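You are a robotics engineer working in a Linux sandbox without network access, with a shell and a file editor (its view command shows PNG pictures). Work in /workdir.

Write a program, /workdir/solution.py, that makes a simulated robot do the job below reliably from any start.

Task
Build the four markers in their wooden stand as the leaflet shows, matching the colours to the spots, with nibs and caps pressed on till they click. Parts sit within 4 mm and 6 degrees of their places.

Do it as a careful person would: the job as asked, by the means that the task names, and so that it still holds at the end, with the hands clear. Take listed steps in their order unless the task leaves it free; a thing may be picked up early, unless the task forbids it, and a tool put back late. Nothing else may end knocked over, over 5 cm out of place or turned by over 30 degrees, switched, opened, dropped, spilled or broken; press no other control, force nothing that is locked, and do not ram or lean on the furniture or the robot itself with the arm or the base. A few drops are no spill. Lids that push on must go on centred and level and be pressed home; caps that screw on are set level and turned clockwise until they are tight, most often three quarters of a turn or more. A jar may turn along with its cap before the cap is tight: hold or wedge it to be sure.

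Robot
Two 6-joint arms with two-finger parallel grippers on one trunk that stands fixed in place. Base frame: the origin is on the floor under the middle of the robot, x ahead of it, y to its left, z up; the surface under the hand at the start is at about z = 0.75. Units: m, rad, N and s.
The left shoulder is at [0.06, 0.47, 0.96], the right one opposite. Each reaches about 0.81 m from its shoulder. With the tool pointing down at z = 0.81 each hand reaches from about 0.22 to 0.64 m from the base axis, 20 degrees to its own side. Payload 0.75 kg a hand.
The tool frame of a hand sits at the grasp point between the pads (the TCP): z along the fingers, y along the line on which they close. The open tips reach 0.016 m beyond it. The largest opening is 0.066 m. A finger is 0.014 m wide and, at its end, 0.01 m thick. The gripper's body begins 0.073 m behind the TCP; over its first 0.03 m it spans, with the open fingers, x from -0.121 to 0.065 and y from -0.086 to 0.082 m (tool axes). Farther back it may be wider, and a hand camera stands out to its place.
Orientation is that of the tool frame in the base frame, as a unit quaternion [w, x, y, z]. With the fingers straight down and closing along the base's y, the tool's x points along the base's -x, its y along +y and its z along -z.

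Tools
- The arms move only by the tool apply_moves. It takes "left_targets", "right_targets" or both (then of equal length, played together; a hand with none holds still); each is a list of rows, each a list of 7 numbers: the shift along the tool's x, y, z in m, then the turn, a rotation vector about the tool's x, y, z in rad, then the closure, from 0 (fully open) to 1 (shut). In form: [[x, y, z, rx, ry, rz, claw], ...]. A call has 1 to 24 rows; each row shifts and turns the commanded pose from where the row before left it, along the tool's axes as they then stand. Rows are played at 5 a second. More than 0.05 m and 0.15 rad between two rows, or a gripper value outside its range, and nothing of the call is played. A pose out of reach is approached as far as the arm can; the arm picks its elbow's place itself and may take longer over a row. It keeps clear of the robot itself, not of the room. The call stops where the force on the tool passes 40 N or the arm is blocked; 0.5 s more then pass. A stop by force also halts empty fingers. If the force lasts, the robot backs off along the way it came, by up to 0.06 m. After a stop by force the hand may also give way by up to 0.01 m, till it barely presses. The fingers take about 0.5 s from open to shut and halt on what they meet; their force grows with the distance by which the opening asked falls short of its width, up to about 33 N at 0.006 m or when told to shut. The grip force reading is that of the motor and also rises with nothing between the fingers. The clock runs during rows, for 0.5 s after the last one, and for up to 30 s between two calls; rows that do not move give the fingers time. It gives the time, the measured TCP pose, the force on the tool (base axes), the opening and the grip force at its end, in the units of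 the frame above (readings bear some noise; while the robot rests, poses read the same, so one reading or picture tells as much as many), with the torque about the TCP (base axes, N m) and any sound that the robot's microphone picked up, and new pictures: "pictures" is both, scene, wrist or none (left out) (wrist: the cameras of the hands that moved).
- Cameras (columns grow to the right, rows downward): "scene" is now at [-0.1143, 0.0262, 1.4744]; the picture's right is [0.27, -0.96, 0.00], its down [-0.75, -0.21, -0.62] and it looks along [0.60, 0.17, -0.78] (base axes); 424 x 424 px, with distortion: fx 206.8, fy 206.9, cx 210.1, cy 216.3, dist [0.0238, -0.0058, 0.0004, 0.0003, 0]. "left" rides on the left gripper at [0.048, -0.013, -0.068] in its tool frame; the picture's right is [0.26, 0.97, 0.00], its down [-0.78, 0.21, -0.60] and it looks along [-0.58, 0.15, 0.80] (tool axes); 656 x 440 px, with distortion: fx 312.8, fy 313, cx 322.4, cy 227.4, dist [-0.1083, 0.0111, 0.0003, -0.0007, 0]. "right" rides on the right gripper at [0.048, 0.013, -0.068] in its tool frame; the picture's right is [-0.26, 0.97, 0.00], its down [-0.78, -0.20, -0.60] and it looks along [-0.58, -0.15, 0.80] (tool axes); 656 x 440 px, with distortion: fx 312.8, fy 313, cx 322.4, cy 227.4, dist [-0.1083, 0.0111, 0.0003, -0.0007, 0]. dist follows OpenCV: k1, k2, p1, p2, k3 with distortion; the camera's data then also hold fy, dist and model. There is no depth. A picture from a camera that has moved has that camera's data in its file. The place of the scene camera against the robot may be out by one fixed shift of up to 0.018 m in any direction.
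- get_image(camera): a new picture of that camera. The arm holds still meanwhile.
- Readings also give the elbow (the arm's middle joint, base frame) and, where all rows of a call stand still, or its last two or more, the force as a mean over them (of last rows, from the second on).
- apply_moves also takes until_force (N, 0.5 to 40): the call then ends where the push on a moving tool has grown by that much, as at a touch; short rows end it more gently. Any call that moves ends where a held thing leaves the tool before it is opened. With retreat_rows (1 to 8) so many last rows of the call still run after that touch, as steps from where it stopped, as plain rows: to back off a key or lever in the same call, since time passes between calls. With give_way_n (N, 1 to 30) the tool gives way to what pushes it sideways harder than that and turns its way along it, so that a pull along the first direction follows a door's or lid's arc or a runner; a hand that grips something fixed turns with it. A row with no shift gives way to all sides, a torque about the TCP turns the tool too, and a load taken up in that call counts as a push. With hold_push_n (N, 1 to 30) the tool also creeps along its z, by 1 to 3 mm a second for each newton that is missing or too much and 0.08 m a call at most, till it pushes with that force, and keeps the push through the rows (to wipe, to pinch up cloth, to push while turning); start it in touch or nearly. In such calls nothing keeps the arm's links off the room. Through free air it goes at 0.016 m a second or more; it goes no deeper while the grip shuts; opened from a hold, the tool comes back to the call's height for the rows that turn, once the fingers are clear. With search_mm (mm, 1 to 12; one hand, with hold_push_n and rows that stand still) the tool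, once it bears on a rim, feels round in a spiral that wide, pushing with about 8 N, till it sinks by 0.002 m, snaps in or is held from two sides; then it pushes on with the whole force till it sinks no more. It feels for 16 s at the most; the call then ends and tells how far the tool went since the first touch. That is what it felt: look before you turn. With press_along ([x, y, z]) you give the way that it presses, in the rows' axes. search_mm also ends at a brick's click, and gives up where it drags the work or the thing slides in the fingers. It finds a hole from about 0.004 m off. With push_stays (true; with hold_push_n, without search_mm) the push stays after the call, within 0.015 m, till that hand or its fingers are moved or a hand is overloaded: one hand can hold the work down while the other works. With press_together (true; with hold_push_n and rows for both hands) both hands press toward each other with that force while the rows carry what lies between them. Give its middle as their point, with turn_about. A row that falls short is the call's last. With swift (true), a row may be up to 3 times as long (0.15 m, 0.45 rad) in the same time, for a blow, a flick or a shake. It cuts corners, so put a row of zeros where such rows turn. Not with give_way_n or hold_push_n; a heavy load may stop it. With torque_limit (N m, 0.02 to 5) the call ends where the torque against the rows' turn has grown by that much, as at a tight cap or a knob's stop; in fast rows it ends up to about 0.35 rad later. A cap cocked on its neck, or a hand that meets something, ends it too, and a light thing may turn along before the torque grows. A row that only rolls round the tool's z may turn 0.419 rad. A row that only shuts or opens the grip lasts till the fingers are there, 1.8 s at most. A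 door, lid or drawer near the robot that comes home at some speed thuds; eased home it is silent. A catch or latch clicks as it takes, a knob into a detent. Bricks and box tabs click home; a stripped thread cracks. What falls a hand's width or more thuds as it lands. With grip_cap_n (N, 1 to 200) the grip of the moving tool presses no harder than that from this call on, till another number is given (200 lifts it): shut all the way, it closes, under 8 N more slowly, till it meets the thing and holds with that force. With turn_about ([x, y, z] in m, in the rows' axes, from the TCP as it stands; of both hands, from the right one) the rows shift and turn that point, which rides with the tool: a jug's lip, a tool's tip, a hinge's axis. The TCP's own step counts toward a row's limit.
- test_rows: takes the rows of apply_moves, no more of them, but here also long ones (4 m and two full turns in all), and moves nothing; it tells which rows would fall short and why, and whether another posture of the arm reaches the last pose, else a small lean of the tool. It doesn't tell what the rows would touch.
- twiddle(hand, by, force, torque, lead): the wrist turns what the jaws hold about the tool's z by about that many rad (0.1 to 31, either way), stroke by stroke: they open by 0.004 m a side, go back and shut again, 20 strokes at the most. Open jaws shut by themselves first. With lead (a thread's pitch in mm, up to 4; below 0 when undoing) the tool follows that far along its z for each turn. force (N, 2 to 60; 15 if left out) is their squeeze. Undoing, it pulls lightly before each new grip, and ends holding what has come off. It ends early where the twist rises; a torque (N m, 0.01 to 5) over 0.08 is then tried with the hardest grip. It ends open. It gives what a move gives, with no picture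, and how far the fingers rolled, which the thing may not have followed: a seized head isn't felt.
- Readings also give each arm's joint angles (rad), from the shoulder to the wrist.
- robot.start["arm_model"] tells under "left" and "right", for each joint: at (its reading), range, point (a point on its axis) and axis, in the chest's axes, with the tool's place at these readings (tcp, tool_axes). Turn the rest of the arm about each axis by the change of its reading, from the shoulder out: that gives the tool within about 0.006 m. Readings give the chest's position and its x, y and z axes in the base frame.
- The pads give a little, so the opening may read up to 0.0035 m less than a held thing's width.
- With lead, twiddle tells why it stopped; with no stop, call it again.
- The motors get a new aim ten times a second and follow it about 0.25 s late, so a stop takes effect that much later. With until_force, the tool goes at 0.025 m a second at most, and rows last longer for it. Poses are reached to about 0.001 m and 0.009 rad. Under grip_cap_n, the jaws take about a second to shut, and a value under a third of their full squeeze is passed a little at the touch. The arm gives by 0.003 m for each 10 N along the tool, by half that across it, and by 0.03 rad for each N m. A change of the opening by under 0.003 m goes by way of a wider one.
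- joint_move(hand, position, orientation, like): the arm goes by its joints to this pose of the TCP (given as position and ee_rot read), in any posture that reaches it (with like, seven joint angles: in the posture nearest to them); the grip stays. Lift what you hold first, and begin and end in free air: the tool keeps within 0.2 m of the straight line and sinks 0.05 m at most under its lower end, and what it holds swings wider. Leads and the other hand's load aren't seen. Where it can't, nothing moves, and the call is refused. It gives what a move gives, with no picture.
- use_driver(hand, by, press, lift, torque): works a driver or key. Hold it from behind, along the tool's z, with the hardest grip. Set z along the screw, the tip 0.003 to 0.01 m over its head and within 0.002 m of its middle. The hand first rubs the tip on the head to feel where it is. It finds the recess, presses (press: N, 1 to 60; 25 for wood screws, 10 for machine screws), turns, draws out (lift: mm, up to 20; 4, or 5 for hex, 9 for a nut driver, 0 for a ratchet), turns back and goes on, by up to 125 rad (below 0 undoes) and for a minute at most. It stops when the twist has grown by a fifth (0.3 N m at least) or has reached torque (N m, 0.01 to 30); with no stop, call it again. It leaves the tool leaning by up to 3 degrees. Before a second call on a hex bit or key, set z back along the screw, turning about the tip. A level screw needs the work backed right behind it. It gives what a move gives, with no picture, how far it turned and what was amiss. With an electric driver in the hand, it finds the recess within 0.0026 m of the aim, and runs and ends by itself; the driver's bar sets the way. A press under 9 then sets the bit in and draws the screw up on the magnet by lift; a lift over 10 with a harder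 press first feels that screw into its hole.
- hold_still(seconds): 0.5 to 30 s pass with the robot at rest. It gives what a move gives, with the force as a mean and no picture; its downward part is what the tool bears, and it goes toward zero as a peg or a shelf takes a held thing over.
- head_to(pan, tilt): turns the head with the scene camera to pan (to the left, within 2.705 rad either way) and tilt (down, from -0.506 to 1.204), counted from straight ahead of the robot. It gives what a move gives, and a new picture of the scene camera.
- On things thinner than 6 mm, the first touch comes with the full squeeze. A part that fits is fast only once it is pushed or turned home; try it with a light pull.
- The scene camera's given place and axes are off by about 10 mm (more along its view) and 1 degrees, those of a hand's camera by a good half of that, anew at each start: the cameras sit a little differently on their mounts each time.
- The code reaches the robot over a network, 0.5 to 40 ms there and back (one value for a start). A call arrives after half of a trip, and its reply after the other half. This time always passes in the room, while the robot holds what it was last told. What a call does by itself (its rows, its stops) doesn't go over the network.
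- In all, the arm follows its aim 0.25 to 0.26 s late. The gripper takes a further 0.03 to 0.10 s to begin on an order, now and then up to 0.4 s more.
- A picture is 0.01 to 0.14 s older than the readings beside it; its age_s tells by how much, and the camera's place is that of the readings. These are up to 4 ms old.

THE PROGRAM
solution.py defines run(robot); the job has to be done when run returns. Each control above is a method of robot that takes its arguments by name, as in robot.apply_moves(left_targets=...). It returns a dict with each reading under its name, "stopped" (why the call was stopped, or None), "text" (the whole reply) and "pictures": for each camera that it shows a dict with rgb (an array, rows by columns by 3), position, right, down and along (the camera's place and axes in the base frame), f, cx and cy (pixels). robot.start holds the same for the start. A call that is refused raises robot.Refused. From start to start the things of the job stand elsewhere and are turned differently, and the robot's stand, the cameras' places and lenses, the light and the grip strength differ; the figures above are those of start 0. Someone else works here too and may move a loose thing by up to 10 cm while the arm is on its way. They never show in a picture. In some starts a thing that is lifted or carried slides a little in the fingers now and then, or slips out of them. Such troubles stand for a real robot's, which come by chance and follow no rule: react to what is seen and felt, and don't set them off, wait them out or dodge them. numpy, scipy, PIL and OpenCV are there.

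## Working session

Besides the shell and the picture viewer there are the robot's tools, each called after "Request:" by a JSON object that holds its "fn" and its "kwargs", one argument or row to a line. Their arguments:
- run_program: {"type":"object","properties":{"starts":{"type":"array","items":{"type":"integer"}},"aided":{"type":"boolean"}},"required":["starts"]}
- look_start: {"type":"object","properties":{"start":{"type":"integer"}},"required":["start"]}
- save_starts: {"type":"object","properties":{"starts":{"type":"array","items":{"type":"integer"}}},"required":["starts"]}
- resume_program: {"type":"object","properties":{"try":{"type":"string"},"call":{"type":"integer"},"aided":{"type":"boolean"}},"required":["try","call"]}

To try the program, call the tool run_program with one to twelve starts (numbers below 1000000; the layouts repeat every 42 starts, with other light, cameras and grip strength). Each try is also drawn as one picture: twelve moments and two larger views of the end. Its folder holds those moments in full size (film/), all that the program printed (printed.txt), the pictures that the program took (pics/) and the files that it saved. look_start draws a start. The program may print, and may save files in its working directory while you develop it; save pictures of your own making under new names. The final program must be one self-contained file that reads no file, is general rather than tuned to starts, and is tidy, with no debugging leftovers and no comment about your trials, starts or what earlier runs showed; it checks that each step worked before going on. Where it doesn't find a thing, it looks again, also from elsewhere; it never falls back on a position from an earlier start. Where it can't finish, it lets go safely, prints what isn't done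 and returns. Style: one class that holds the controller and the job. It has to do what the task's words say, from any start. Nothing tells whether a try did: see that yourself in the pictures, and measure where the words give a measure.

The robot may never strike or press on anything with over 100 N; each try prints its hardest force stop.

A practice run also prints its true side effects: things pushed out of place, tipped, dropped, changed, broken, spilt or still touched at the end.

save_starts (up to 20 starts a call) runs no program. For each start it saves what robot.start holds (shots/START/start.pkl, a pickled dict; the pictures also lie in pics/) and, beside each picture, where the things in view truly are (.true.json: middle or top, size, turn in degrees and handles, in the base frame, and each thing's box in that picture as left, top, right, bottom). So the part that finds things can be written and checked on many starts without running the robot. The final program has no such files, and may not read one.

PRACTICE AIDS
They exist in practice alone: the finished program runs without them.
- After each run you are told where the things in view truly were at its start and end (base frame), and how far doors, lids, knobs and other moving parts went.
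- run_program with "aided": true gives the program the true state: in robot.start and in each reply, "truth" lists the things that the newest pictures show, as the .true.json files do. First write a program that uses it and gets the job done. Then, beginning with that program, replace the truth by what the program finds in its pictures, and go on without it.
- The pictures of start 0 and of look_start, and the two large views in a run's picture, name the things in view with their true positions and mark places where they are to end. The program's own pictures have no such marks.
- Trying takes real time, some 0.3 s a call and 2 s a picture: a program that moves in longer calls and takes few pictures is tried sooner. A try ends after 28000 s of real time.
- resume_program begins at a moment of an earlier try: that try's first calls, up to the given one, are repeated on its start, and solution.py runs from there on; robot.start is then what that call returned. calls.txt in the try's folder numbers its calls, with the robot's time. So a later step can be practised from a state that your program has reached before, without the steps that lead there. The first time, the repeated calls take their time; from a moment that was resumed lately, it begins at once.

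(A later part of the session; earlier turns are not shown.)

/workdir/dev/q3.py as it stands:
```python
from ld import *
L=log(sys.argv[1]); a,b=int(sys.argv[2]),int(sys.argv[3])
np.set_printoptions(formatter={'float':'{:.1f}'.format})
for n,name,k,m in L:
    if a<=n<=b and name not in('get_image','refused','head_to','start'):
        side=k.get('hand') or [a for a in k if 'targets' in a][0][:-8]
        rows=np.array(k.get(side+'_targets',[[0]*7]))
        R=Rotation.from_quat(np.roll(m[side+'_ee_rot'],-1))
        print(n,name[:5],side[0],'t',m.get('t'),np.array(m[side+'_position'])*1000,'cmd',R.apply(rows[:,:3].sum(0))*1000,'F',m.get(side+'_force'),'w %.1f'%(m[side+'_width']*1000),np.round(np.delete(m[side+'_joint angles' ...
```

Request:
{"fn": "run_program", "kwargs": {
  "starts": [421,423,424,425,427],
  "aided": true
}}

```text
start 421: the program ran to its end; ended at 1004 s after 675 calls; force stops 1, the hardest at 40 N; side effects: none; picture: runs/036_start421/film.png
truly, at the start (base frame, m): marker stand middle [0.362, 0.207, 0.768], turned 16.0 degrees; orange marker barrel middle [0.312, 0.425, 0.775], turned -90.0 degrees; orange ink cartridge middle [0.37, -0.005, 0.802], turned -90.0 degrees; purple marker barrel middle [0.312, 0.516, 0.775], turned -86.0 degrees; purple ink cartridge middle [0.37, -0.105, 0.802], turned -90.0 degrees; green marker barrel middle [0.312, 0.375, 0.775], turned -90.0 degrees; green ink cartridge middle [0.37, 0.045, 0.802], turned -90.0 degrees; blue marker barrel middle [0.312, 0.475, 0.775], turned -90.0 degrees; blue ink cartridge middle [0.37, -0.055, 0.802], turned -90.0 degrees; marker nib middle [0.31, 0.045, 0.797], turned -90.0 degrees; orange round cap middle [0.25, -0.105, 0.789],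 turned -90.0 degrees; marker nib middle [0.31, -0.005, 0.797], turned -90.0 degrees; purple round cap middle [0.25, -0.055, 0.789], turned -90.0 degrees; marker nib middle [0.31, -0.055, 0.797], turned -90.0 degrees; green round cap middle [0.25, -0.005, 0.789], turned -90.0 degrees; marker nib middle [0.31, -0.105, 0.797], turned -90.0 degrees
truly, at the end (base frame, m): marker stand middle [0.364, 0.207, 0.768], turned 16.0 degrees; orange marker barrel middle [0.284, 0.192, 0.802], turned -164.0 degrees; blue marker barrel middle [0.44, 0.236, 0.802], turned -164.0 degrees; orange round cap middle [0.284, 0.192, 0.883], turned -60.0 degrees; purple round cap middle [0.336, 0.208, 0.883], turned 91.0 degrees; marker nib middle [0.44, 0.236, 0.865], turned -44.0 degrees; green round cap middle [0.387, 0.222, 0.883], turned 165.0 degrees; blue round cap middle [0.44, 0.236, 0.883], turned 76.0 degrees; tall tree middle [0.392, 0.666, 0.809], turned -90.0 degrees; plywood ghost middle [0.35, 0.67, 0.788], turned -90.0 degrees; plywood moon middle [0.434, 0.71, 0.815], turned -90.0 degrees; crimper frame middle [0.283, -0.485, 0.803], turned -90.0 degrees; plywood bat middle [0.308, 0.672, 0.772], turned -90.0 degrees; hand wheel middle [0.24, -0.676, 0.78], turned -131.0 degrees; wooden pumpkin middle [0.26, 0.68, 0.775], turned -90.0 degrees; rubber roller middle [0.315, -0.691, 0.773], turned 180.0 degrees
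SUMMARY ['#442 ol passed its limit at 40 N (the readings are from after the stop); the commanded pose is now the measured one']
t=1004 calls=675 cpu=193

start 423: the program ran to its end; ended at 1034 s after 692 calls; force stops 0; side effects: none; picture: runs/036_start423/film.png
truly, at the start (base frame, m): marker stand middle [0.372, 0.086, 0.768], turned -123.0 degrees; orange marker barrel middle [0.356, 0.267, 0.775], turned -94.0 degrees; orange ink cartridge middle [0.42, -0.155, 0.802], turned -90.0 degrees; purple marker barrel middle [0.361, 0.367, 0.775], turned -89.0 degrees; purple ink cartridge middle [0.42, -0.255, 0.802], turned -90.0 degrees; green marker barrel middle [0.362, 0.225, 0.775], turned -90.0 degrees; green ink cartridge middle [0.42, -0.105, 0.802], turned -90.0 degrees; blue marker barrel middle [0.361, 0.313, 0.775], turned -90.0 degrees; blue ink cartridge middle [0.42, -0.205, 0.802], turned -90.0 degrees; marker nib middle [0.36, -0.105, 0.797], turned -90.0 degrees; orange round cap middle [0.3, -0.255, 0.789], turned -90.0 degrees; marker nib middle [0.36, -0.155, 0.797], turned -90.0 degrees; purple round cap middle [0.3, -0.205, 0.789], turned -90.0 degrees; marker nib middle [0.36, -0.205, 0.797], turned -90.0 degrees; green round cap middle [0.3, -0.155, 0.789], turned -90.0 degrees; marker nib middle [0.36, -0.255, 0.797], turned -90.0 degrees
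truly, at the end (base frame, m): marker stand middle [0.373, 0.085, 0.768], turned -123.0 degrees; orange marker barrel middle [0.424, 0.149, 0.802], turned -124.0 degrees; purple marker barrel middle [0.394, 0.104, 0.802], turned -123.0 degrees; green marker barrel middle [0.364, 0.059, 0.802], turned -34.0 degrees; blue marker barrel middle [0.335, 0.014, 0.802], turned -123.0 degrees; marker nib middle [0.424, 0.149, 0.865], turned -49.0 degrees; orange round cap middle [0.424, 0.149, 0.883], turned -63.0 degrees; marker nib middle [0.335, 0.014, 0.865], turned 72.0 degrees; purple round cap middle [0.394, 0.104, 0.883], turned 42.0 degrees; marker nib middle [0.394, 0.104, 0.865], turned 58.0 degrees; green round cap middle [0.364, 0.059, 0.883], turned 57.0 degrees; marker nib middle [0.364, 0.059, 0.865], turned 147.0 degrees; blue round cap middle [0.335, 0.014, 0.883], turned 117.0 degrees; wooden pumpkin middle [0.31, 0.59, 0.775], turned -90.0 degrees; wooden pumpkin middle [0.31, 0.53, 0.775], turned -90.0 degrees; plywood gravestone middle [0.358, 0.602, 0.779], turned -90.0 degrees
SUMMARY []
t=1034 calls=692 cpu=200

start 424: the program ran to its end; ended at 1064 s after 671 calls; force stops 0; side effects: none; picture: runs/036_start424/film.png
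truly, at the start (base frame, m): marker stand middle [0.363, 0.125, 0.768], turned 93.0 degrees; orange marker barrel middle [0.359, 0.33, 0.775], turned -95.0 degrees; orange ink cartridge middle [0.42, -0.105, 0.802], turned -90.0 degrees; purple marker barrel middle [0.361, 0.416, 0.775], turned -90.0 degrees; purple ink cartridge middle [0.42, -0.205, 0.802], turned -90.0 degrees; green marker barrel middle [0.362, 0.275, 0.775], turned -90.0 degrees; green ink cartridge middle [0.42, -0.055, 0.802], turned -90.0 degrees; blue marker barrel middle [0.362, 0.375, 0.775], turned -90.0 degrees; blue ink cartridge middle [0.42, -0.155, 0.802], turned -90.0 degrees; marker nib middle [0.36, -0.055, 0.797], turned -90.0 degrees; orange round cap middle [0.3, -0.205, 0.789], turned -90.0 degrees; marker nib middle [0.36, -0.105, 0.797], turned -90.0 degrees; purple round cap middle [0.3, -0.155, 0.789], turned -90.0 degrees; marker nib middle [0.36, -0.155, 0.797], turned -90.0 degrees; green round cap middle [0.3, -0.105, 0.789], turned -90.0 degrees; marker nib middle [0.36, -0.205, 0.797], turned -90.0 degrees
truly, at the end (base frame, m): marker stand middle [0.363, 0.123, 0.768], turned 93.0 degrees; orange marker barrel middle [0.36, 0.042, 0.802], turned -177.0 degrees; purple marker barrel middle [0.357, 0.096, 0.802], turned -177.0 degrees; green marker barrel middle [0.355, 0.15, 0.802], turned -177.0 degrees; blue marker barrel middle [0.364, -0.012, 0.794], turned -177.0 degrees; marker nib middle [0.364, -0.012, 0.857], turned -132.0 degrees; orange round cap middle [0.36, 0.042, 0.883], turned 62.0 degrees; marker nib middle [0.36, 0.042, 0.865], turned -178.0 degrees; purple round cap middle [0.357, 0.096, 0.883], turned 77.0 degrees; marker nib middle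 [0.357, 0.096, 0.865], turned 153.0 degrees; green round cap middle [0.355, 0.15, 0.883], turned -87.0 degrees; marker nib middle [0.355, 0.15, 0.865], turned 128.0 degrees; blue round cap middle [0.364, -0.012, 0.875], turned -87.0 degrees; wooden pumpkin middle [0.31, 0.58, 0.775], turned -90.0 degrees; plywood bat middle [0.358, 0.572, 0.772], turned -90.0 degrees; plywood ghost middle [0.4, 0.57, 0.788], turned -90.0 degrees
SUMMARY ['#143 refused', '#340 the purple cartridge or its seat has shifted']
t=1064 calls=670 cpu=230

start 425: the program ran to its end; ended at 1073 s after 709 calls; force stops 0; side effects: none; picture: runs/036_start425/film.png
truly, at the start (base frame, m): marker stand middle [0.367, 0.113, 0.768], turned 45.0 degrees; orange marker barrel middle [0.363, 0.335, 0.775], turned -92.0 degrees; orange ink cartridge middle [0.42, -0.105, 0.802], turned -90.0 degrees; purple marker barrel middle [0.354, 0.436, 0.775], turned -91.0 degrees; purple ink cartridge middle [0.42, -0.205, 0.802], turned -90.0 degrees; green marker barrel middle [0.36, 0.282, 0.775], turned -93.0 degrees; green ink cartridge middle [0.42, -0.055, 0.802], turned -90.0 degrees; blue marker barrel middle [0.362, 0.375, 0.775], turned -90.0 degrees; blue ink cartridge middle [0.42, -0.155, 0.802], turned -90.0 degrees; marker nib middle [0.36, -0.055, 0.797], turned -90.0 degrees; orange round cap middle [0.3, -0.205, 0.789], turned -90.0 degrees; marker nib middle [0.36, -0.105, 0.797], turned -90.0 degrees; purple round cap middle [0.3, -0.155, 0.789], turned -90.0 degrees; marker nib middle [0.36, -0.155, 0.797], turned -90.0 degrees; green round cap middle [0.3, -0.105, 0.789], turned -90.0 degrees; marker nib middle [0.36, -0.205, 0.797], turned -90.0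 degrees
truly, at the end (base frame, m): marker stand middle [0.366, 0.112, 0.768], turned 44.0 degrees; orange marker barrel middle [0.303, 0.061, 0.802], turned -136.0 degrees; purple marker barrel middle [0.341, 0.099, 0.802], turned -45.0 degrees; green marker barrel middle [0.38, 0.136, 0.802], turned -136.0 degrees; blue marker barrel middle [0.418, 0.174, 0.802], turned -136.0 degrees; marker nib middle [0.38, 0.136, 0.865], turned -91.0 degrees; orange round cap middle [0.303, 0.061, 0.883], turned 110.0 degrees; marker nib middle [0.418, 0.174, 0.865], turned -137.0 degrees; purple round cap middle [0.341, 0.099, 0.883], turned 44.0 degrees; marker nib middle [0.303, 0.061, 0.865], turned 149.0 degrees; green round cap middle [0.38, 0.136, 0.883], turned -76.0 degrees; marker nib middle [0.341, 0.099, 0.865], turned 149.0 degrees; blue round cap middle [0.418, 0.174, 0.883], turned -78.0 degrees; wooden pumpkin middle [0.31, 0.58, 0.775], turned -90.0 degrees; plywood bat middle [0.358, 0.572, 0.772], turned -90.0 degrees; plywood ghost middle [0.4, 0.57, 0.788], turned -90.0 degrees
SUMMARY ['#58 the purple barrel slipped out', '#195 things have shifted around the purple barrel']
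t=1073 calls=709 cpu=228

start 427: the program ran to its end; ended at 991 s after 663 calls; force stops 0; side effects: none; picture: runs/036_start427/film.png
truly, at the start (base frame, m): marker stand middle [0.343, 0.08, 0.768], turned -27.0 degrees; orange marker barrel middle [0.312, 0.275, 0.775], turned -90.0 degrees; orange ink cartridge middle [0.37, -0.155, 0.802], turned -90.0 degrees; purple marker barrel middle [0.317, 0.38, 0.775], turned -92.0 degrees; purple ink cartridge middle [0.37, -0.255, 0.802], turned -90.0 degrees; green marker barrel middle [0.31, 0.235, 0.775], turned -92.0 degrees; green ink cartridge middle [0.37, -0.105, 0.802], turned -90.0 degrees; blue marker barrel middle [0.306, 0.318, 0.775], turned -86.0 degrees; blue ink cartridge middle [0.37, -0.205, 0.802], turned -90.0 degrees; marker nib middle [0.31, -0.105, 0.797], turned -90.0 degrees; orange round cap middle [0.25, -0.255, 0.789], turned -90.0 degrees; marker nib middle [0.31, -0.155, 0.797], turned -90.0 degrees; purple round cap middle [0.25, -0.205, 0.789], turned -90.0 degrees; marker nib middle [0.31, -0.205, 0.797], turned -90.0 degrees; green round cap middle [0.25, -0.155, 0.789], turned -90.0 degrees; marker nib middle [0.31, -0.255, 0.797], turned -90.0 degrees
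truly, at the end (base frame, m): marker stand middle [0.344, 0.079, 0.768], turned -27.0 degrees; orange marker barrel middle [0.275, 0.123, 0.802], turned 153.0 degrees; purple marker barrel middle [0.323, 0.098, 0.802], turned -117.0 degrees; green marker barrel middle [0.372, 0.073, 0.802], turned -117.0 degrees; blue marker barrel middle [0.419, 0.048, 0.802], turned -118.0 degrees; marker nib middle [0.419, 0.048, 0.865], turned -60.0 degrees; orange round cap middle [0.275, 0.123, 0.883], turned 78.0 degrees; marker nib middle [0.275, 0.123, 0.865], turned 78.0 degrees; purple round cap middle [0.323, 0.098, 0.883], turned 64.0 degrees; marker nib middle [0.372, 0.074, 0.865], turned 124.0 degrees; green round cap middle [0.372, 0.074, 0.883], turned 64.0 degrees; marker nib middle [0.323, 0.098, 0.865], turned 93.0 degrees; blue round cap middle [0.419, 0.048, 0.883], turned -74.0 degrees; plywood moon middle [0.434, 0.56, 0.815], turned -90.0 degrees; forked tree middle [0.392, 0.602, 0.809], turned -90.0 degrees; tall tree middle [0.392, 0.516, 0.809], turned -90.0 degrees
SUMMARY []
t=991 calls=663 cpu=191
```

```bash
cd /workdir; head -40 runs/036_start424/dev.txt | cut -c1-170; ls runs/036_start424/pics | head -30 | tr '\n' ' '
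```

```text
 #7 look r jump[0.1 0.6 -2.0] RY S? n12 miss []  
 #10 look r jump[-0.9 -2.1 -1.0] RY S? n12 miss []  
 #15 look r jump[-2.9 -1.0 -0.8] RY S? n12 miss []  
 #21 look l jump[-4.7 -10.4 -1.1] R? SY n0 miss []  stan e[3.0 -58.3 0.0] z0 t0
 #25 look l jump[-3.4 -2.3 2.4] R? SY n0 miss []  stan e[-3.0 -63.4 -0.0] z0 t0
 #30 look l jump[1.1 -2.3 0.3] R? SY n0 miss []  stan e[1.5 -63.6 -0.0] z0 t0
 #33 look l jump[0.1 0.3 -0.4] R? SY n0 miss []  stan e[2.0 -63.1 -0.0] z0 t0
 #36 look l jump[0.5 -0.6 0.4] R? SY n3 miss []  stan e[2.1 -63.3 -0.0] z0 t0
 #39 look l jump[0.8 -0.9 -0.0] R? SY n3 miss []  stan e[2.2 -64.2 -0.1] z0 t0
 #42 look l jump[4.8 2.8 0.6] RY S? n12 miss []  stan e[5.5 -60.4 -0.0] z0 t0
 #48 look r jump[-0.6 0.3 -0.6] RY SY n7 miss []  stan e[5.5 -59.3 -0.1] z0 t0
MOVE #48 orbarr left tilt 60 h 64 drop 0 hole 1 merit 0.98 t=60
 #54 look l jump[-1.3 -0.0 -0.7] R? S? n4 miss [] orbarr e[6.1 -4.5 0.2] z-19 t90 sh0.84 stan e[5.7 -59.1 -0.1] z0 t0
 #56 look l jump[-0.3 -0.1 -0.2] R? S? n4 miss [] orbarr e[6.1 -4.4 0.2] z-19 t90 sh0.82 stan e[5.7 -59.0 -0.1] z0 t0
 #60 look l jump[0.1 0.4 0.0] R? S? n4 miss [] orbarr e[6.4 -4.8 0.3] z28 t90 sh0.82 stan e[5.6 -59.0 -0.1] z0 t0
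 #70 look l jump[-1.5 -0.6 0.4] RY SN n8 miss ['nib'] orbarr e[3.1 -4.1 1.1] z55 t1 sh0.73 stan e[5.5 -59.1 -0.1] z0 t0
 #71 look r jump[-0.6 0.7 0.5] RY SY n12 miss [] orbarr e[3.0 -3.4 0.1] z55 t1 sh0.84 stan e[5.6 -58.9 -0.2] z0 t0
 #73 look l jump[-0.6 -0.4 -0.1] RY S? n8 miss [] orbarr e[3.7 -4.0 0.7] z48 t1 sh0.69 stan e[5.7 -59.0 -0.2] z0 t0
 #74 look r jump[-0.4 -0.0 -0.0] RY SY n12 miss [] orbarr e[2.6 -4.1 0.5] z48 t1 sh0.83 stan e[5.6 -58.9 -0.2] z0 t0
 #76 look r jump[-0.2 -0.4 -0.4] RY SY n12 miss [] orbarr e[3.0 -4.1 1.0] z39 t1 sh0.81 stan e[5.5 -59.0 -0.2] z0 t0
  LOWER #76 est miss [-0.8 0.5]
 #77 steer miss[2.3 -1.5 7.1] rot[-0.2 -0.9 0.1] F[-8.1, 8.4, 11.4] [2.6 -2.5 27.2]
 #78 steer miss[2.1 -1.2 5.3] rot[-0.3 -0.8 0.2] F[9.5, -7.2, -7.4] [0.7 -0.3 25.4]
 #79 steer miss[1.0 1.4 -1.0] rot[-0.3 0.4 -0.1] F[-7.6, 8.7, 4.2] [0.5 -0.6 19.0]
 #80 steer miss[0.6 -1.4 0.8] rot[-0.5 -0.0 0.2] F[-5.4, 3.8, 6.3] [1.1 -1.4 8.8]
 #81 steer miss[0.9 -0.9 1.7] rot[0.0 -0.3 0.1] F[-5.0, 4.1, 5.1] [1.1 -1.2 1.7]
 #86 look r jump[-0.2 0.1 -0.1] RY SY n12 miss [] orbarr e[2.9 -3.8 -0.0] z8 t0 sh0.78 stan e[6.5 -58.6 -0.2] z0 t0
MOVE #86 grbarr left tilt 60 h 75 drop 0 hole 3 merit 1.13 t=127
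 #97 look l jump[-0.2 -0.3 -0.1] R? SN n3 miss [] grbarr e[5.2 -4.7 0.6] z-19 t90 sh0.82 stan e[6.6 -58.6 -0.2] z0 t0
 #99 look l jump[0.1 0.0 -0.3] R? S? n3 miss [] grbarr e[5.5 -4.8 0.5] z-19 t90 sh0.78 stan e[6.7 -58.7 -0.2] z0 t0
 #103 look l jump[0.2 -0.0 0.4] R? S? n3 miss [] grbarr e[5.4 -4.2 1.1] z4 t56 sh0.77 stan e[6.7 -58.7 -0.2] z0 t0
 #112 look l jump[0.6 0.6 -0.1] RY SY n2 miss [] grbarr e[4.6 -4.0 1.3] z115 t1 sh0.66 stan e[6.7 -58.7 -0.2] z0 t0
 #113 look r jump[-0.6 -0.4 -0.3] RY SY n5 miss [] grbarr e[4.4 -4.0 0.9] z114 t1 sh0.79 stan e[6.6 -58.7 -0.2] z0 t0
 #115 look l jump[0.1 -0.2 -0.3] RY SY n7 miss [] grbarr e[3.8 -4.9 0.1] z48 t0 sh0.64 stan e[6.3 -58.7 -0.2] z0 t0
 #116 look r jump[-0.2 -0.1 -0.4] RY SY n5 miss [] grbarr e[3.8 -4.4 0.8] z47 t0 sh0.74 stan e[6.3 -58.5 -0.2] z0 t0
 #118 look r jump[0.0 0.5 0.9] RY SY n5 miss [] grbarr e[5.2 -4.2 0.3] z39 t0 sh0.72 stan e[6.3 -58.5 -0.2] z0 t0
  LOWER #118 est miss [0.9 -0.2]
 #119 steer miss[0.3 -0.1 0.5] rot[0.2 -0.1 0.1] F[3.7, -2.3, 4.6] [0.1 -0.2 20.5]
 #120 steer miss[-0.2 0.9 1.0] rot[0.0 -0.0 -0.3] F[3.1, -1.6, 4.8] [-0.4 0.9 9.0]
 #121 steer miss[0.4 1.0 1.2] rot[-0.1 0.0 -0.4] F[2.1, -1.1, 5.2] [0.4 1.1 1.2]
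000_left.json 000_left.png 000_right.json 000_right.png 000_scene.json 000_scene.png 008_right.json 008_right.png 012_right.json 012_right.png 018_right.json 018_right.png 025_left.json 025_left.png 030_left.json 030_left.png 036_left.json 036_left.png 040_left.json 040_left.png 043_left.json 043_left.png 047_left.json 047_left.png 050_left.json 050_left.png 058_right.json 058_right.png 066_left.json 066_left.png 
```

View /workdir/runs/036_start424/film.png

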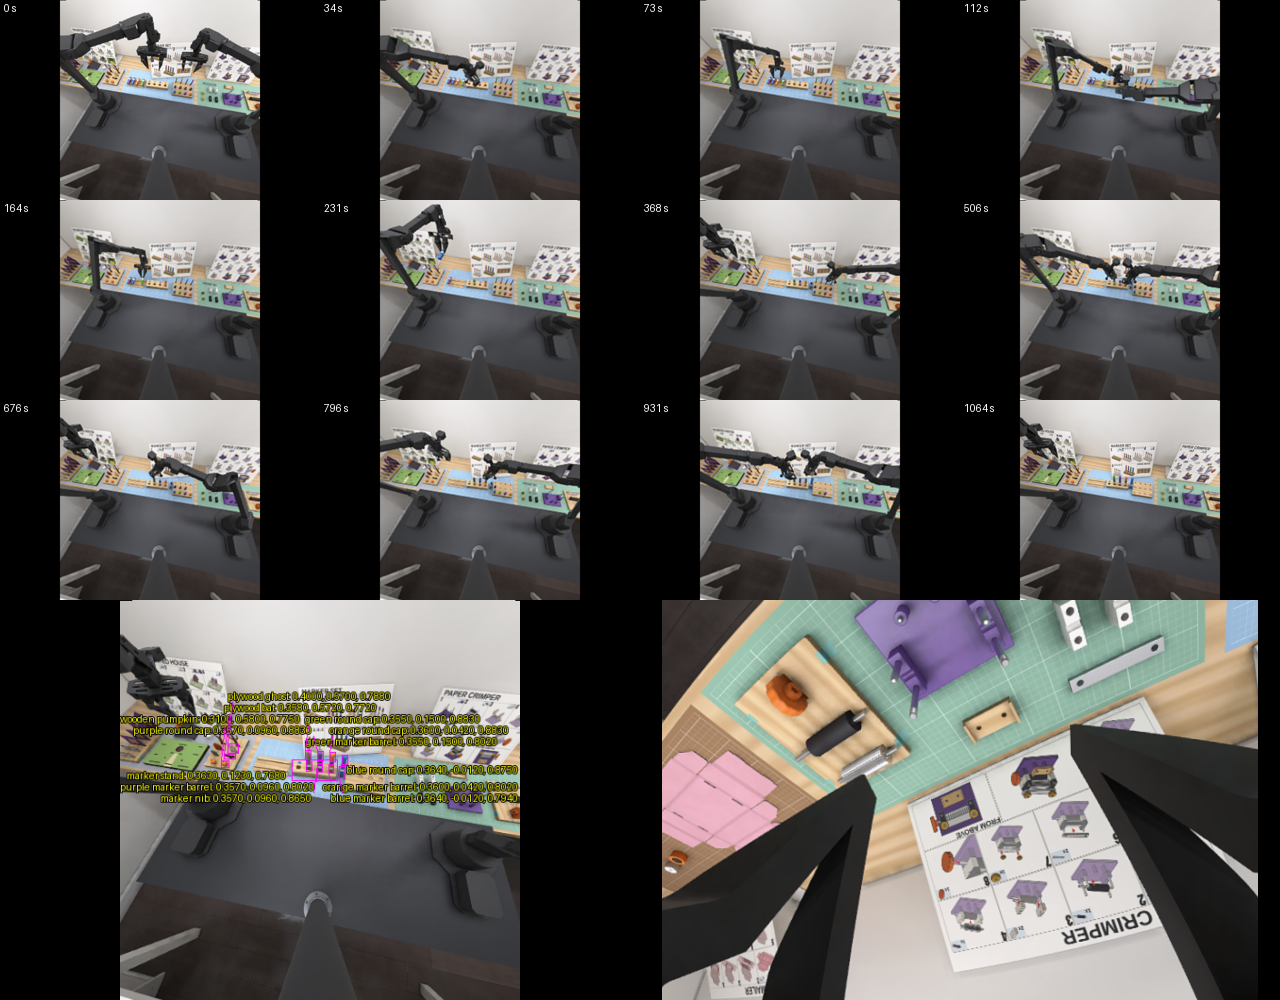

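```bash
cd /workdir/dev; cat rp.py; V=3 python rp.py 036_start424 0 21 21 2>&1 | tail -25 | cut -c1-150; ls /tmp/o021.jpg
```

```text
# rp.py run from to [overlay calls]: replays a run (CODE=run uses its own code)
from ld import *
run,n0,n1=sys.argv[1],int(sys.argv[2]),int(sys.argv[3]); want=[int(a) for a in sys.argv[4:]]
F=Fake(run,n0,n1)
if n0: B=load(run,n0); B.robot=Proxy(F,n0); B.setbacks=Setback,F.Refused
else: B=Dev(Proxy(F))
B.saving=False; B.overlay=lambda n:n in want; B.verbose=int(os.environ.get('V',1))
try:
    if not n0: B.take_stock()
    B.build()
except End: pass
      match nib least 0.50 False 0.78
      match pucart least 0.50 False 0.88
      match blcart least 0.50 False 0.87
      match orcart least 0.50 False 0.9
      match grcart least 0.50 False 0.87
 #10 look r jump[-0.9 -2.1 -1.0] RY S? n12 miss []  
      match rack least 0.50 False 0.82
      match orcap least 0.50 False 0.84
      match pucap least 0.50 False 0.79
      match grcap least 0.50 False 0.83
      match blcap least 0.50 False 0.83
      match nib least 0.50 False 0.77
      match nib least 0.50 False 0.79
      match nib least 0.50 False 0.79
      match nib least 0.50 False 0.74
      match pucart least 0.50 False 0.88
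      match blcart least 0.50 False 0.8
      match orcart least 0.50 False 0.9
      match grcart least 0.50 False 0.9
 #15 look r jump[-2.9 -1.0 -0.8] RY S? n12 miss []  
      match stan least inf True 0.65
      match stan least 0.64 True 0.65
 #21 look l jump[-4.7 -10.4 -1.1] R? SY n0 miss []  stan e[3.0 -58.3 0.0] z0 t0
      match fing least 0.50 False 0.87
      match fing least 0.50 False 0.81
/tmp/o021.jpg
```

View /tmp/o021.jpg

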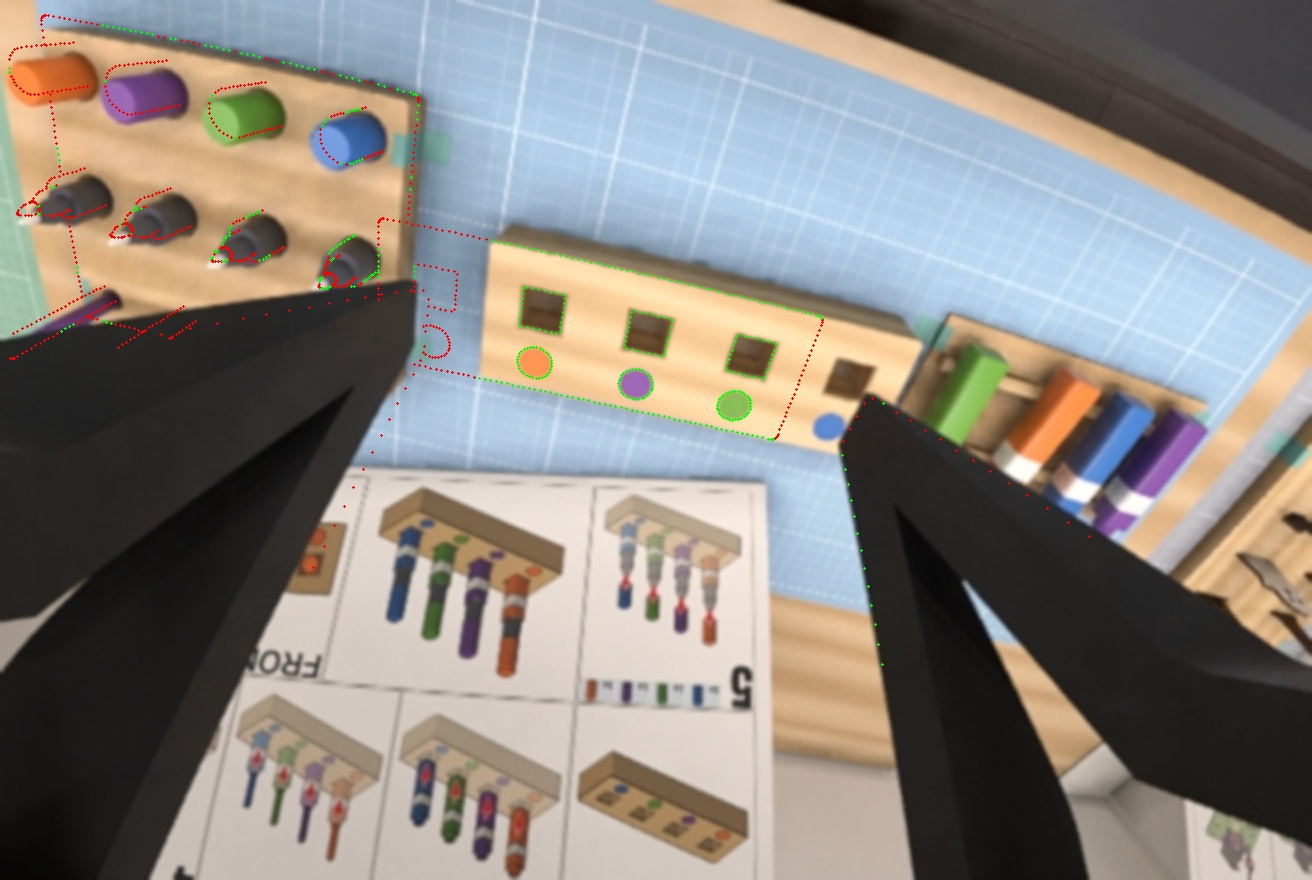

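```bash
cd /workdir; grep -n -B12 -A12 "#442" runs/036_start421/dev.txt | cut -c1-190 | sed -n 1,32p; cd dev; python q3.py 036_start421 437 447 | cut -c1-200
```

```text
163- #417 look r jump[0.8 -0.5 -0.7] R? SY n9 miss [] nib e[1.2 0.5 0.3] z127 t0 sh0.86 stan e[0.8 0.9 -0.1] z0 t0
164- #419 look r jump[-0.0 0.0 0.1] R? SY n8 miss [] nib e[1.5 -0.0 -0.1] z103 t0 sh0.8 stan e[0.8 0.9 -0.1] z0 t0
165- #422 look r jump[0.0 0.1 1.0] R? SY n8 miss [] nib e[1.9 0.5 -2.1] z101 t0 sh0.83 stan e[0.8 0.9 -0.1] z0 t0
166-  LOWER #422 est miss [0.8 -1.2]
167- #423 steer miss[0.0 -0.2 0.9] rot[-0.3 -0.1 0.2] F[1.7, -1.5, 6.3] [0.2 -0.1 -0.1]
168- #424 steer miss[0.9 -1.6 3.3] rot[-0.2 -0.6 0.3] F[1.7, -0.5, 8.8] [1.3 -1.6 -0.7]
169-   #425 None ['heard: snap']
170- #425 steer miss[1.3 -1.6 4.6] rot[0.1 -0.7 0.3] F[-0.2, -0.7, 12.1] [1.6 -1.7 -2.4]
171- #430 look r jump[-0.1 -0.2 -0.8] R? SY n8 miss [] nib e[2.3 0.3 0.1] z88 t0 sh0.76 stan e[1.8 0.7 -0.1] z0 t0
172-MOVE #430 nib left tilt 35 h 26 drop 0 hole 0 merit 1.66 t=646
173- #438 look l jump[-0.0 -0.5 -0.6] RY S? n6 miss [] nib e[2.7 0.1 0.2] z20 t0 sh0.77 stan e[1.8 0.6 -0.1] z0 t0
174- #440 look l jump[0.1 -0.2 0.5] RY S? n4 miss [] nib e[2.8 0.0 0.2] z20 t0 sh0.76 stan e[1.9 0.6 -0.1] z0 t0
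175:   #442 stopped in row 1 (left hand): the force on the tool passed its limit at 40 N (the readings are from after the stop); the commanded pose is now the measured one ['stopped in row 1
176-Setback: stopped in row 1 (left hand): the force on the tool passed its limit at 40 N (the readings are from after the stop); the commanded pose is now the measured one
177:REGROUP #442
178-MOVE #446 nib left tilt 15 h 25 drop 0 hole 0 merit 1.72 t=673
179- #452 look l jump[0.1 0.8 -0.2] RY S? n4 miss [] nib e[3.7 0.1 0.2] z20 t0 sh0.61 stan e[1.8 0.6 -0.1] z0 t0
180- #454 look l jump[0.4 -0.2 1.0] RY S? n3 miss [] nib e[3.7 0.1 0.2] z20 t0 sh0.66 stan e[1.8 0.7 -0.1] z0 t0
181- #458 look l jump[-0.5 -0.0 -0.6] RY S? n4 miss [] nib e[2.4 0.2 -0.1] z50 t1 sh0.63 stan e[1.8 0.7 -0.1] z0 t0
182- #466 look l jump[0.7 -0.5 -0.1] RY SY n5 miss [] nib e[1.8 -0.6 0.5] z172 t1 sh0.53 stan e[1.5 0.7 -0.1] z0 t0
183- #467 look r jump[0.4 0.3 0.9] RY SY n8 miss [] nib e[1.7 -0.6 0.5] z172 t1 sh0.8 stan e[1.4 0.7 -0.1] z0 t0
184- #469 look l jump[0.4 0.1 -0.4] RY SY n5 miss ['pubarr'] nib e[2.2 -0.4 0.6] z128 t0 sh0.54 stan e[1.3 0.6 -0.1] z0 t0
185- #470 look r jump[-0.3 -0.6 -1.3] RY SY n8 miss [] nib e[2.0 -0.4 0.5] z128 t0 sh0.83 stan e[1.3 0.6 -0.1] z0 t0
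186- #472 look r jump[0.6 -0.0 1.0] RY SY n6 miss [] nib e[1.8 -0.2 -0.3] z104 t0 sh0.76 stan e[1.3 0.6 -0.1] z0 t0
187-  LOWER #472 est miss [0.8 -0.4]
188-   #473 None ['heard: snap']
189- #473 steer miss[0.6 -0.5 1.3] rot[0.4 -0.2 0.2] F[3.4, -4.4, 5.3] [0.6 -0.3 0.3]
--
259- #657 look l jump[0.3 -0.5 0.7] R? SY n3 miss [] blcap ? sh0.74 stan e[1.6 0.0 -0.0] z0 t0
260- #658 look r jump[-0.0 0.0 -0.0] R? SY n7 miss [] blcap ? sh0.84 stan e[1.5 0.0 -0.0] z0 t0
261- #660 look l jump[0.6 -0.3 0.5] R? SY n4 miss [] blcap ? sh0.76 stan e[1.3 0.1 -0.0] z0 t0
262- #661 look r jump[0.8 -0.5 -0.0] R? SY n7 miss [] blcap ? sh0.85 stan e[1.3 0.1 -0.0] z0 t0
437 apply l t 660.6 [309.3 42.6 853.6] cmd [-0.6 0.7 -11.9] F [4.8, -3.4, 4.4] w 35.8 [0.83, 0.7, 1.31, 0.57, 1.34, -1.99] 4  
439 apply l t 663.0 [303.7 47.2 804.0] cmd [-1.9 2.6 -45.9] F [-6.0, 6.5, 2.8] w 35.8 [0.83, 0.78, 1.35, 0.59, 1.25, -2.05] 6  
441 apply l t 665.1 [310.5 41.2 797.1] cmd [5.9 -6.2 -6.8] F [-5.9, 5.9, 3.1] w 35.8 [0.83, 0.8, 1.32, 0.59, 1.24, -2.07] 5  
442 apply l t 665.9 [308.4 41.2 799.4] cmd [0.0 0.0 -0.0] F [0.9, -0.6, 1.7] w 18.6 [0.83, 0.8, 1.32, 0.6, 1.24, -2.06] 2  stopped in row 1 (left hand): the force on the tool passed its limit at 40 N 
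443 apply l t 667.0 [308.8 41.5 799.3] cmd [0.0 0.0 -0.0] F [2.5, -4.2, 1.1] w 32.7 [0.83, 0.8, 1.32, 0.6, 1.24, -2.07] 2  
444 apply l t 670.4 [309.7 40.2 866.9] cmd [3.5 -3.9 84.0] F [-2.5, 2.0, -7.6] w 32.7 [0.83, 0.68, 1.31, 0.57, 1.34, -2.0] 14  
445 apply l t 671.5 [309.8 41.7 869.1] cmd [-0.0 0.0 -0.0] F [4.4, -4.8, -4.9] w 65.6 [0.83, 0.68, 1.31, 0.58, 1.34, -2.0] 2  
446 apply r t 673.3 [292.9 -552.5 1061.2] cmd [0.0 0.0 0.0] F [-4.6, 1.1, -5.8] w 65.9 [-0.39, -0.48, 2.04, 0.06, 1.42, -0.02] 2  
447 apply l t 677.0 [310.4 39.9 882.9] cmd [0.1 -0.3 14.1] F [1.2, -2.8, -6.3] w 65.6 [0.83, 0.65, 1.31, 0.57, 1.35, -1.99] 3  
```

```bash
cd /workdir; sed -n '/^MOVE #4/,/#8[0-9] /p' runs/036_start425/dev.txt | head -20 | cut -c1-190; grep -B4 -A6 "things have shifted" runs/036_start425/dev.txt | head -12 | cut -c1-190; cd dev; python q3.py 036_start425 52 60 | cut -c1-200; grep -B5 -A3 "cartridge or its" ../runs/036_start424/dev.txt | head -10| cut -c1-190;  grep "refused" ../runs/036_start424/dev.txt | cut -c1-300
```

```text
MOVE #43 pubarr left tilt 60 h 75 drop 0 hole 1 merit 1.16 t=54
 #49 look l jump[0.7 0.3 -0.9] R? S? n3 miss [] pubarr e[-1.2 1.0 0.5] z-19 t90 sh0.82 stan e[1.0 0.7 -0.1] z0 t0
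 #51 look l jump[0.0 -0.2 -0.1] R? S? n3 miss [] pubarr e[-1.3 1.1 0.4] z-19 t90 sh0.76 stan e[1.0 0.7 -0.1] z0 t0
 #55 look l jump[0.3 0.0 0.1] R? S? n3 miss [] pubarr e[-0.8 2.0 -0.6] z27 t90 sh0.76 stan e[1.0 0.7 -0.1] z0 t0
   #58 stopped (left hand): the held thing left the tool; the commanded pose is now the measured one ['stopped (left hand): the held thing left the tool; the commanded pose is now the measur
Setback: the purple barrel slipped out
REGROUP #58
SEARCH #62 pubarr
 #65 look l jump[0.4 -0.1 0.2] R? SY n8 miss [] pubarr e[40.9 -21.1 96.9] z-32 t90 shNone stan e[0.9 0.8 -0.1] z0 t0
 #69 look l jump[0.0 0.5 -0.8] R? SY n5 miss [] pubarr e[0.1 -0.0 0.4] z-32 t90 sh0.81 stan e[1.2 0.8 -0.1] z0 t0
FOUND #69 pubarr e[0.1 -0.0 0.4] z-32 t90 None None
MOVE #69 grbarr left tilt 70 h 51 drop 8 hole 2 merit 1.00 t=97
 #73 look l jump[-0.2 -0.2 -0.3] R? SY n4 miss [] grbarr e[0.0 0.6 0.3] z-19 t90 sh0.83 stan e[1.1 0.9 -0.1] z0 t0
 #75 look l jump[0.0 -0.4 0.3] R? S? n4 miss [] grbarr e[-0.0 0.6 0.2] z-19 t90 sh0.78 stan e[1.0 0.9 -0.1] z0 t0
 #79 look l jump[0.2 -0.0 0.0] R? SY n4 miss [] grbarr e[0.5 0.7 0.8] z26 t90 sh0.73 stan e[1.0 1.0 -0.2] z0 t0
 #89 look l jump[0.9 0.0 0.0] RY SY n9 miss [] grbarr e[0.5 1.2 1.3] z56 t0 sh0.66 stan e[0.6 0.9 -0.1] z0 t0
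MOVE #422 nib left tilt 25 h 26 drop 0 hole 2 merit 1.69 t=631
 #431 look l jump[-0.3 -0.4 -0.3] RY S? n7 miss [] nib e[-0.1 0.4 0.4] z20 t0 sh0.74 stan e[-0.7 0.2 -0.0] z0 t0
 #433 look l jump[-0.7 -0.2 -0.5] RY S? n4 miss [] nib e[-0.0 0.4 0.4] z20 t0 sh0.74 stan e[-0.7 0.1 -0.0] z0 t0
 #437 look l jump[-0.3 0.1 -0.4] RY S? n7 miss [] nib e[-0.7 1.0 0.3] z49 t1 sh0.63 stan e[-0.7 0.1 -0.0] z0 t0
 #183 look r jump[0.0 0.2 0.2] RY SY n11 miss [] orbarr e[0.1 0.8 0.1] z8 t0 sh0.73 stan e[-0.2 0.5 -0.1] z0 t0
MOVE #183 pubarr left tilt 60 h 64 drop 0 hole 1 merit 0.83 t=276
 #193 look l jump[0.1 0.8 0.1] R? SY n1 miss [] pubarr e[-1.2 -0.2 0.6] z-32 t90 sh0.69 stan e[-0.3 0.6 -0.1] z0 t0
 #195 look l jump[0.0 -0.0 -0.0] R? S? n1 miss [] pubarr e[-1.4 0.8 0.4] z-34 t90 sh0.81 stan e[-0.3 0.6 -0.1] z0 t0
Setback: things have shifted around the purple barrel
REGROUP #195
MOVE #198 pubarr left tilt 80 h 61 drop 0 hole None merit 1.12 t=305
 #203 look l jump[0.1 0.4 0.2] R? SY n2 miss [] pubarr e[-1.3 0.5 0.8] z-34 t90 sh0.82 stan e[-0.5 0.2 -0.1] z0 t0
 #205 look l jump[-0.1 -0.2 0.1] R? SY n1 miss [] pubarr e[-1.4 0.5 0.7] z-34 t90 sh0.77 stan e[-0.4 0.2 -0.1] z0 t0
 #209 look l jump[-0.0 0.4 0.6] R? SY n2 miss [] pubarr e[-1.8 0.1 0.8] z11 t90 sh0.74 stan e[-0.4 0.1 -0.1] z0 t0
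 #221 look l jump[0.2 -0.1 0.6] R? S? n2 miss [] pubarr e[-0.8 0.2 1.3] z117 t1 sh0.69 stan e[-0.4 0.1 -0.1] z0 t0
--
52 apply l t 71.5 [386.5 436.5 782.4] cmd [0.3 0.2 -12.0] F [2.5, 0.3, 10.2] w 36.1 [0.12, 0.6, 1.78, -0.03, 1.26, 0.06] 5  
53 apply l t 72.6 [384.9 434.1 781.8] cmd [-0.0 0.0 0.0] F [4.6, -1.4, 9.6] w 19.1 [0.12, 0.6, 1.78, -0.02, 1.26, 0.06] 2  
54 apply l t 75.6 [386.6 435.7 828.8] cmd [9.2 -0.8 61.2] F [-1.5, 0.4, -6.8] w 19.1 [0.12, 0.49, 1.78, -0.03, 1.38, 0.06] 12  
56 apply l t 79.0 [384.6 435.4 939.6] cmd [-0.6 -0.1 112.3] F [-0.2, -0.2, -6.8] w 19.1 [0.12, 0.3, 1.66, -0.03, 1.68, 0.06] 12  
57 joint l t 80.6 [379.7 256.6 888.9] cmd [0.0 0.0 0.0] F [11.4, -6.4, 0.1] w 20.1 [0.5, 0.2, 1.93, 0.21, 0.97, -0.16] 1  
58 joint l t 81.9 [354.2 186.4 885.7] cmd [0.0 0.0 0.0] F [-7.1, 6.3, 0.3] w 0.2 [0.68, 0.14, 2.06, 0.33, 0.63, -0.26] 1  stopped (left hand): the held thing left the tool; the commanded pose is now t
59 apply l t 83.1 [355.1 188.0 887.5] cmd [-0.0 0.0 -0.0] F [-7.4, 5.4, 0.4] w 14.0 [0.67, 0.14, 2.06, 0.31, 0.64, -0.26] 2  
60 apply l t 86.4 [359.7 188.9 952.9] cmd [4.9 -1.9 79.2] F [-0.2, -0.1, -8.2] w 14.0 [0.67, 0.04, 1.94, 0.24, 0.85, -0.16] 14  
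 #326 look r jump[0.3 -0.1 -0.6] RY SN n3 miss [] pucart e[-1.0 -5.3 0.2] z5 t0 sh0.8 stan e[5.4 -59.0 -0.2] z0 t0
 #328 look r jump[-0.3 -0.4 -1.0] RY SY n2 miss [] pucart e[-1.0 -5.2 0.2] z5 t0 sh0.82 stan e[16.2 -58.8 -0.2] z0 t0
 #332 look r jump[0.1 0.3 0.4] RY S? n3 miss [] pucart e[-1.0 -5.6 0.2] z35 t0 sh0.56 stan e[16.2 -58.8 -0.2] z0 t0
 #339 look r jump[-0.0 -0.0 0.0] R? SN n1 miss ['pubarr', 'grbarr', 'grcart'] pucart e[1.9 -4.6 1.7] z130 t0 sh0.57 stan e[16.2 -58.8 -0.2] z0 t0
 #340 look l jump[-0.1 0.6 -0.7] RY SY n14 miss [] pucart e[1.6 -4.9 -1.3] z130 t0 sh0.83 stan e[5.5 -59.2 -0.2] z0 t0
Setback: the purple cartridge or its seat has shifted
REGROUP #340
MOVE #341 pucart right tilt 25 h 89 drop 18 hole 2 merit 1.61 t=544
 #350 look r jump[0.6 -0.3 -1.0] R? SY n3 miss [] pucart e[3.0 -4.7 0.9] z137 t0 sh0.55 stan e[5.5 -59.2 -0.2] z0 t0
--
   refused after #143 it found no way there; nothing moved
SUMMARY ['#143 refused', '#340 the purple cartridge or its seat has shifted']
```

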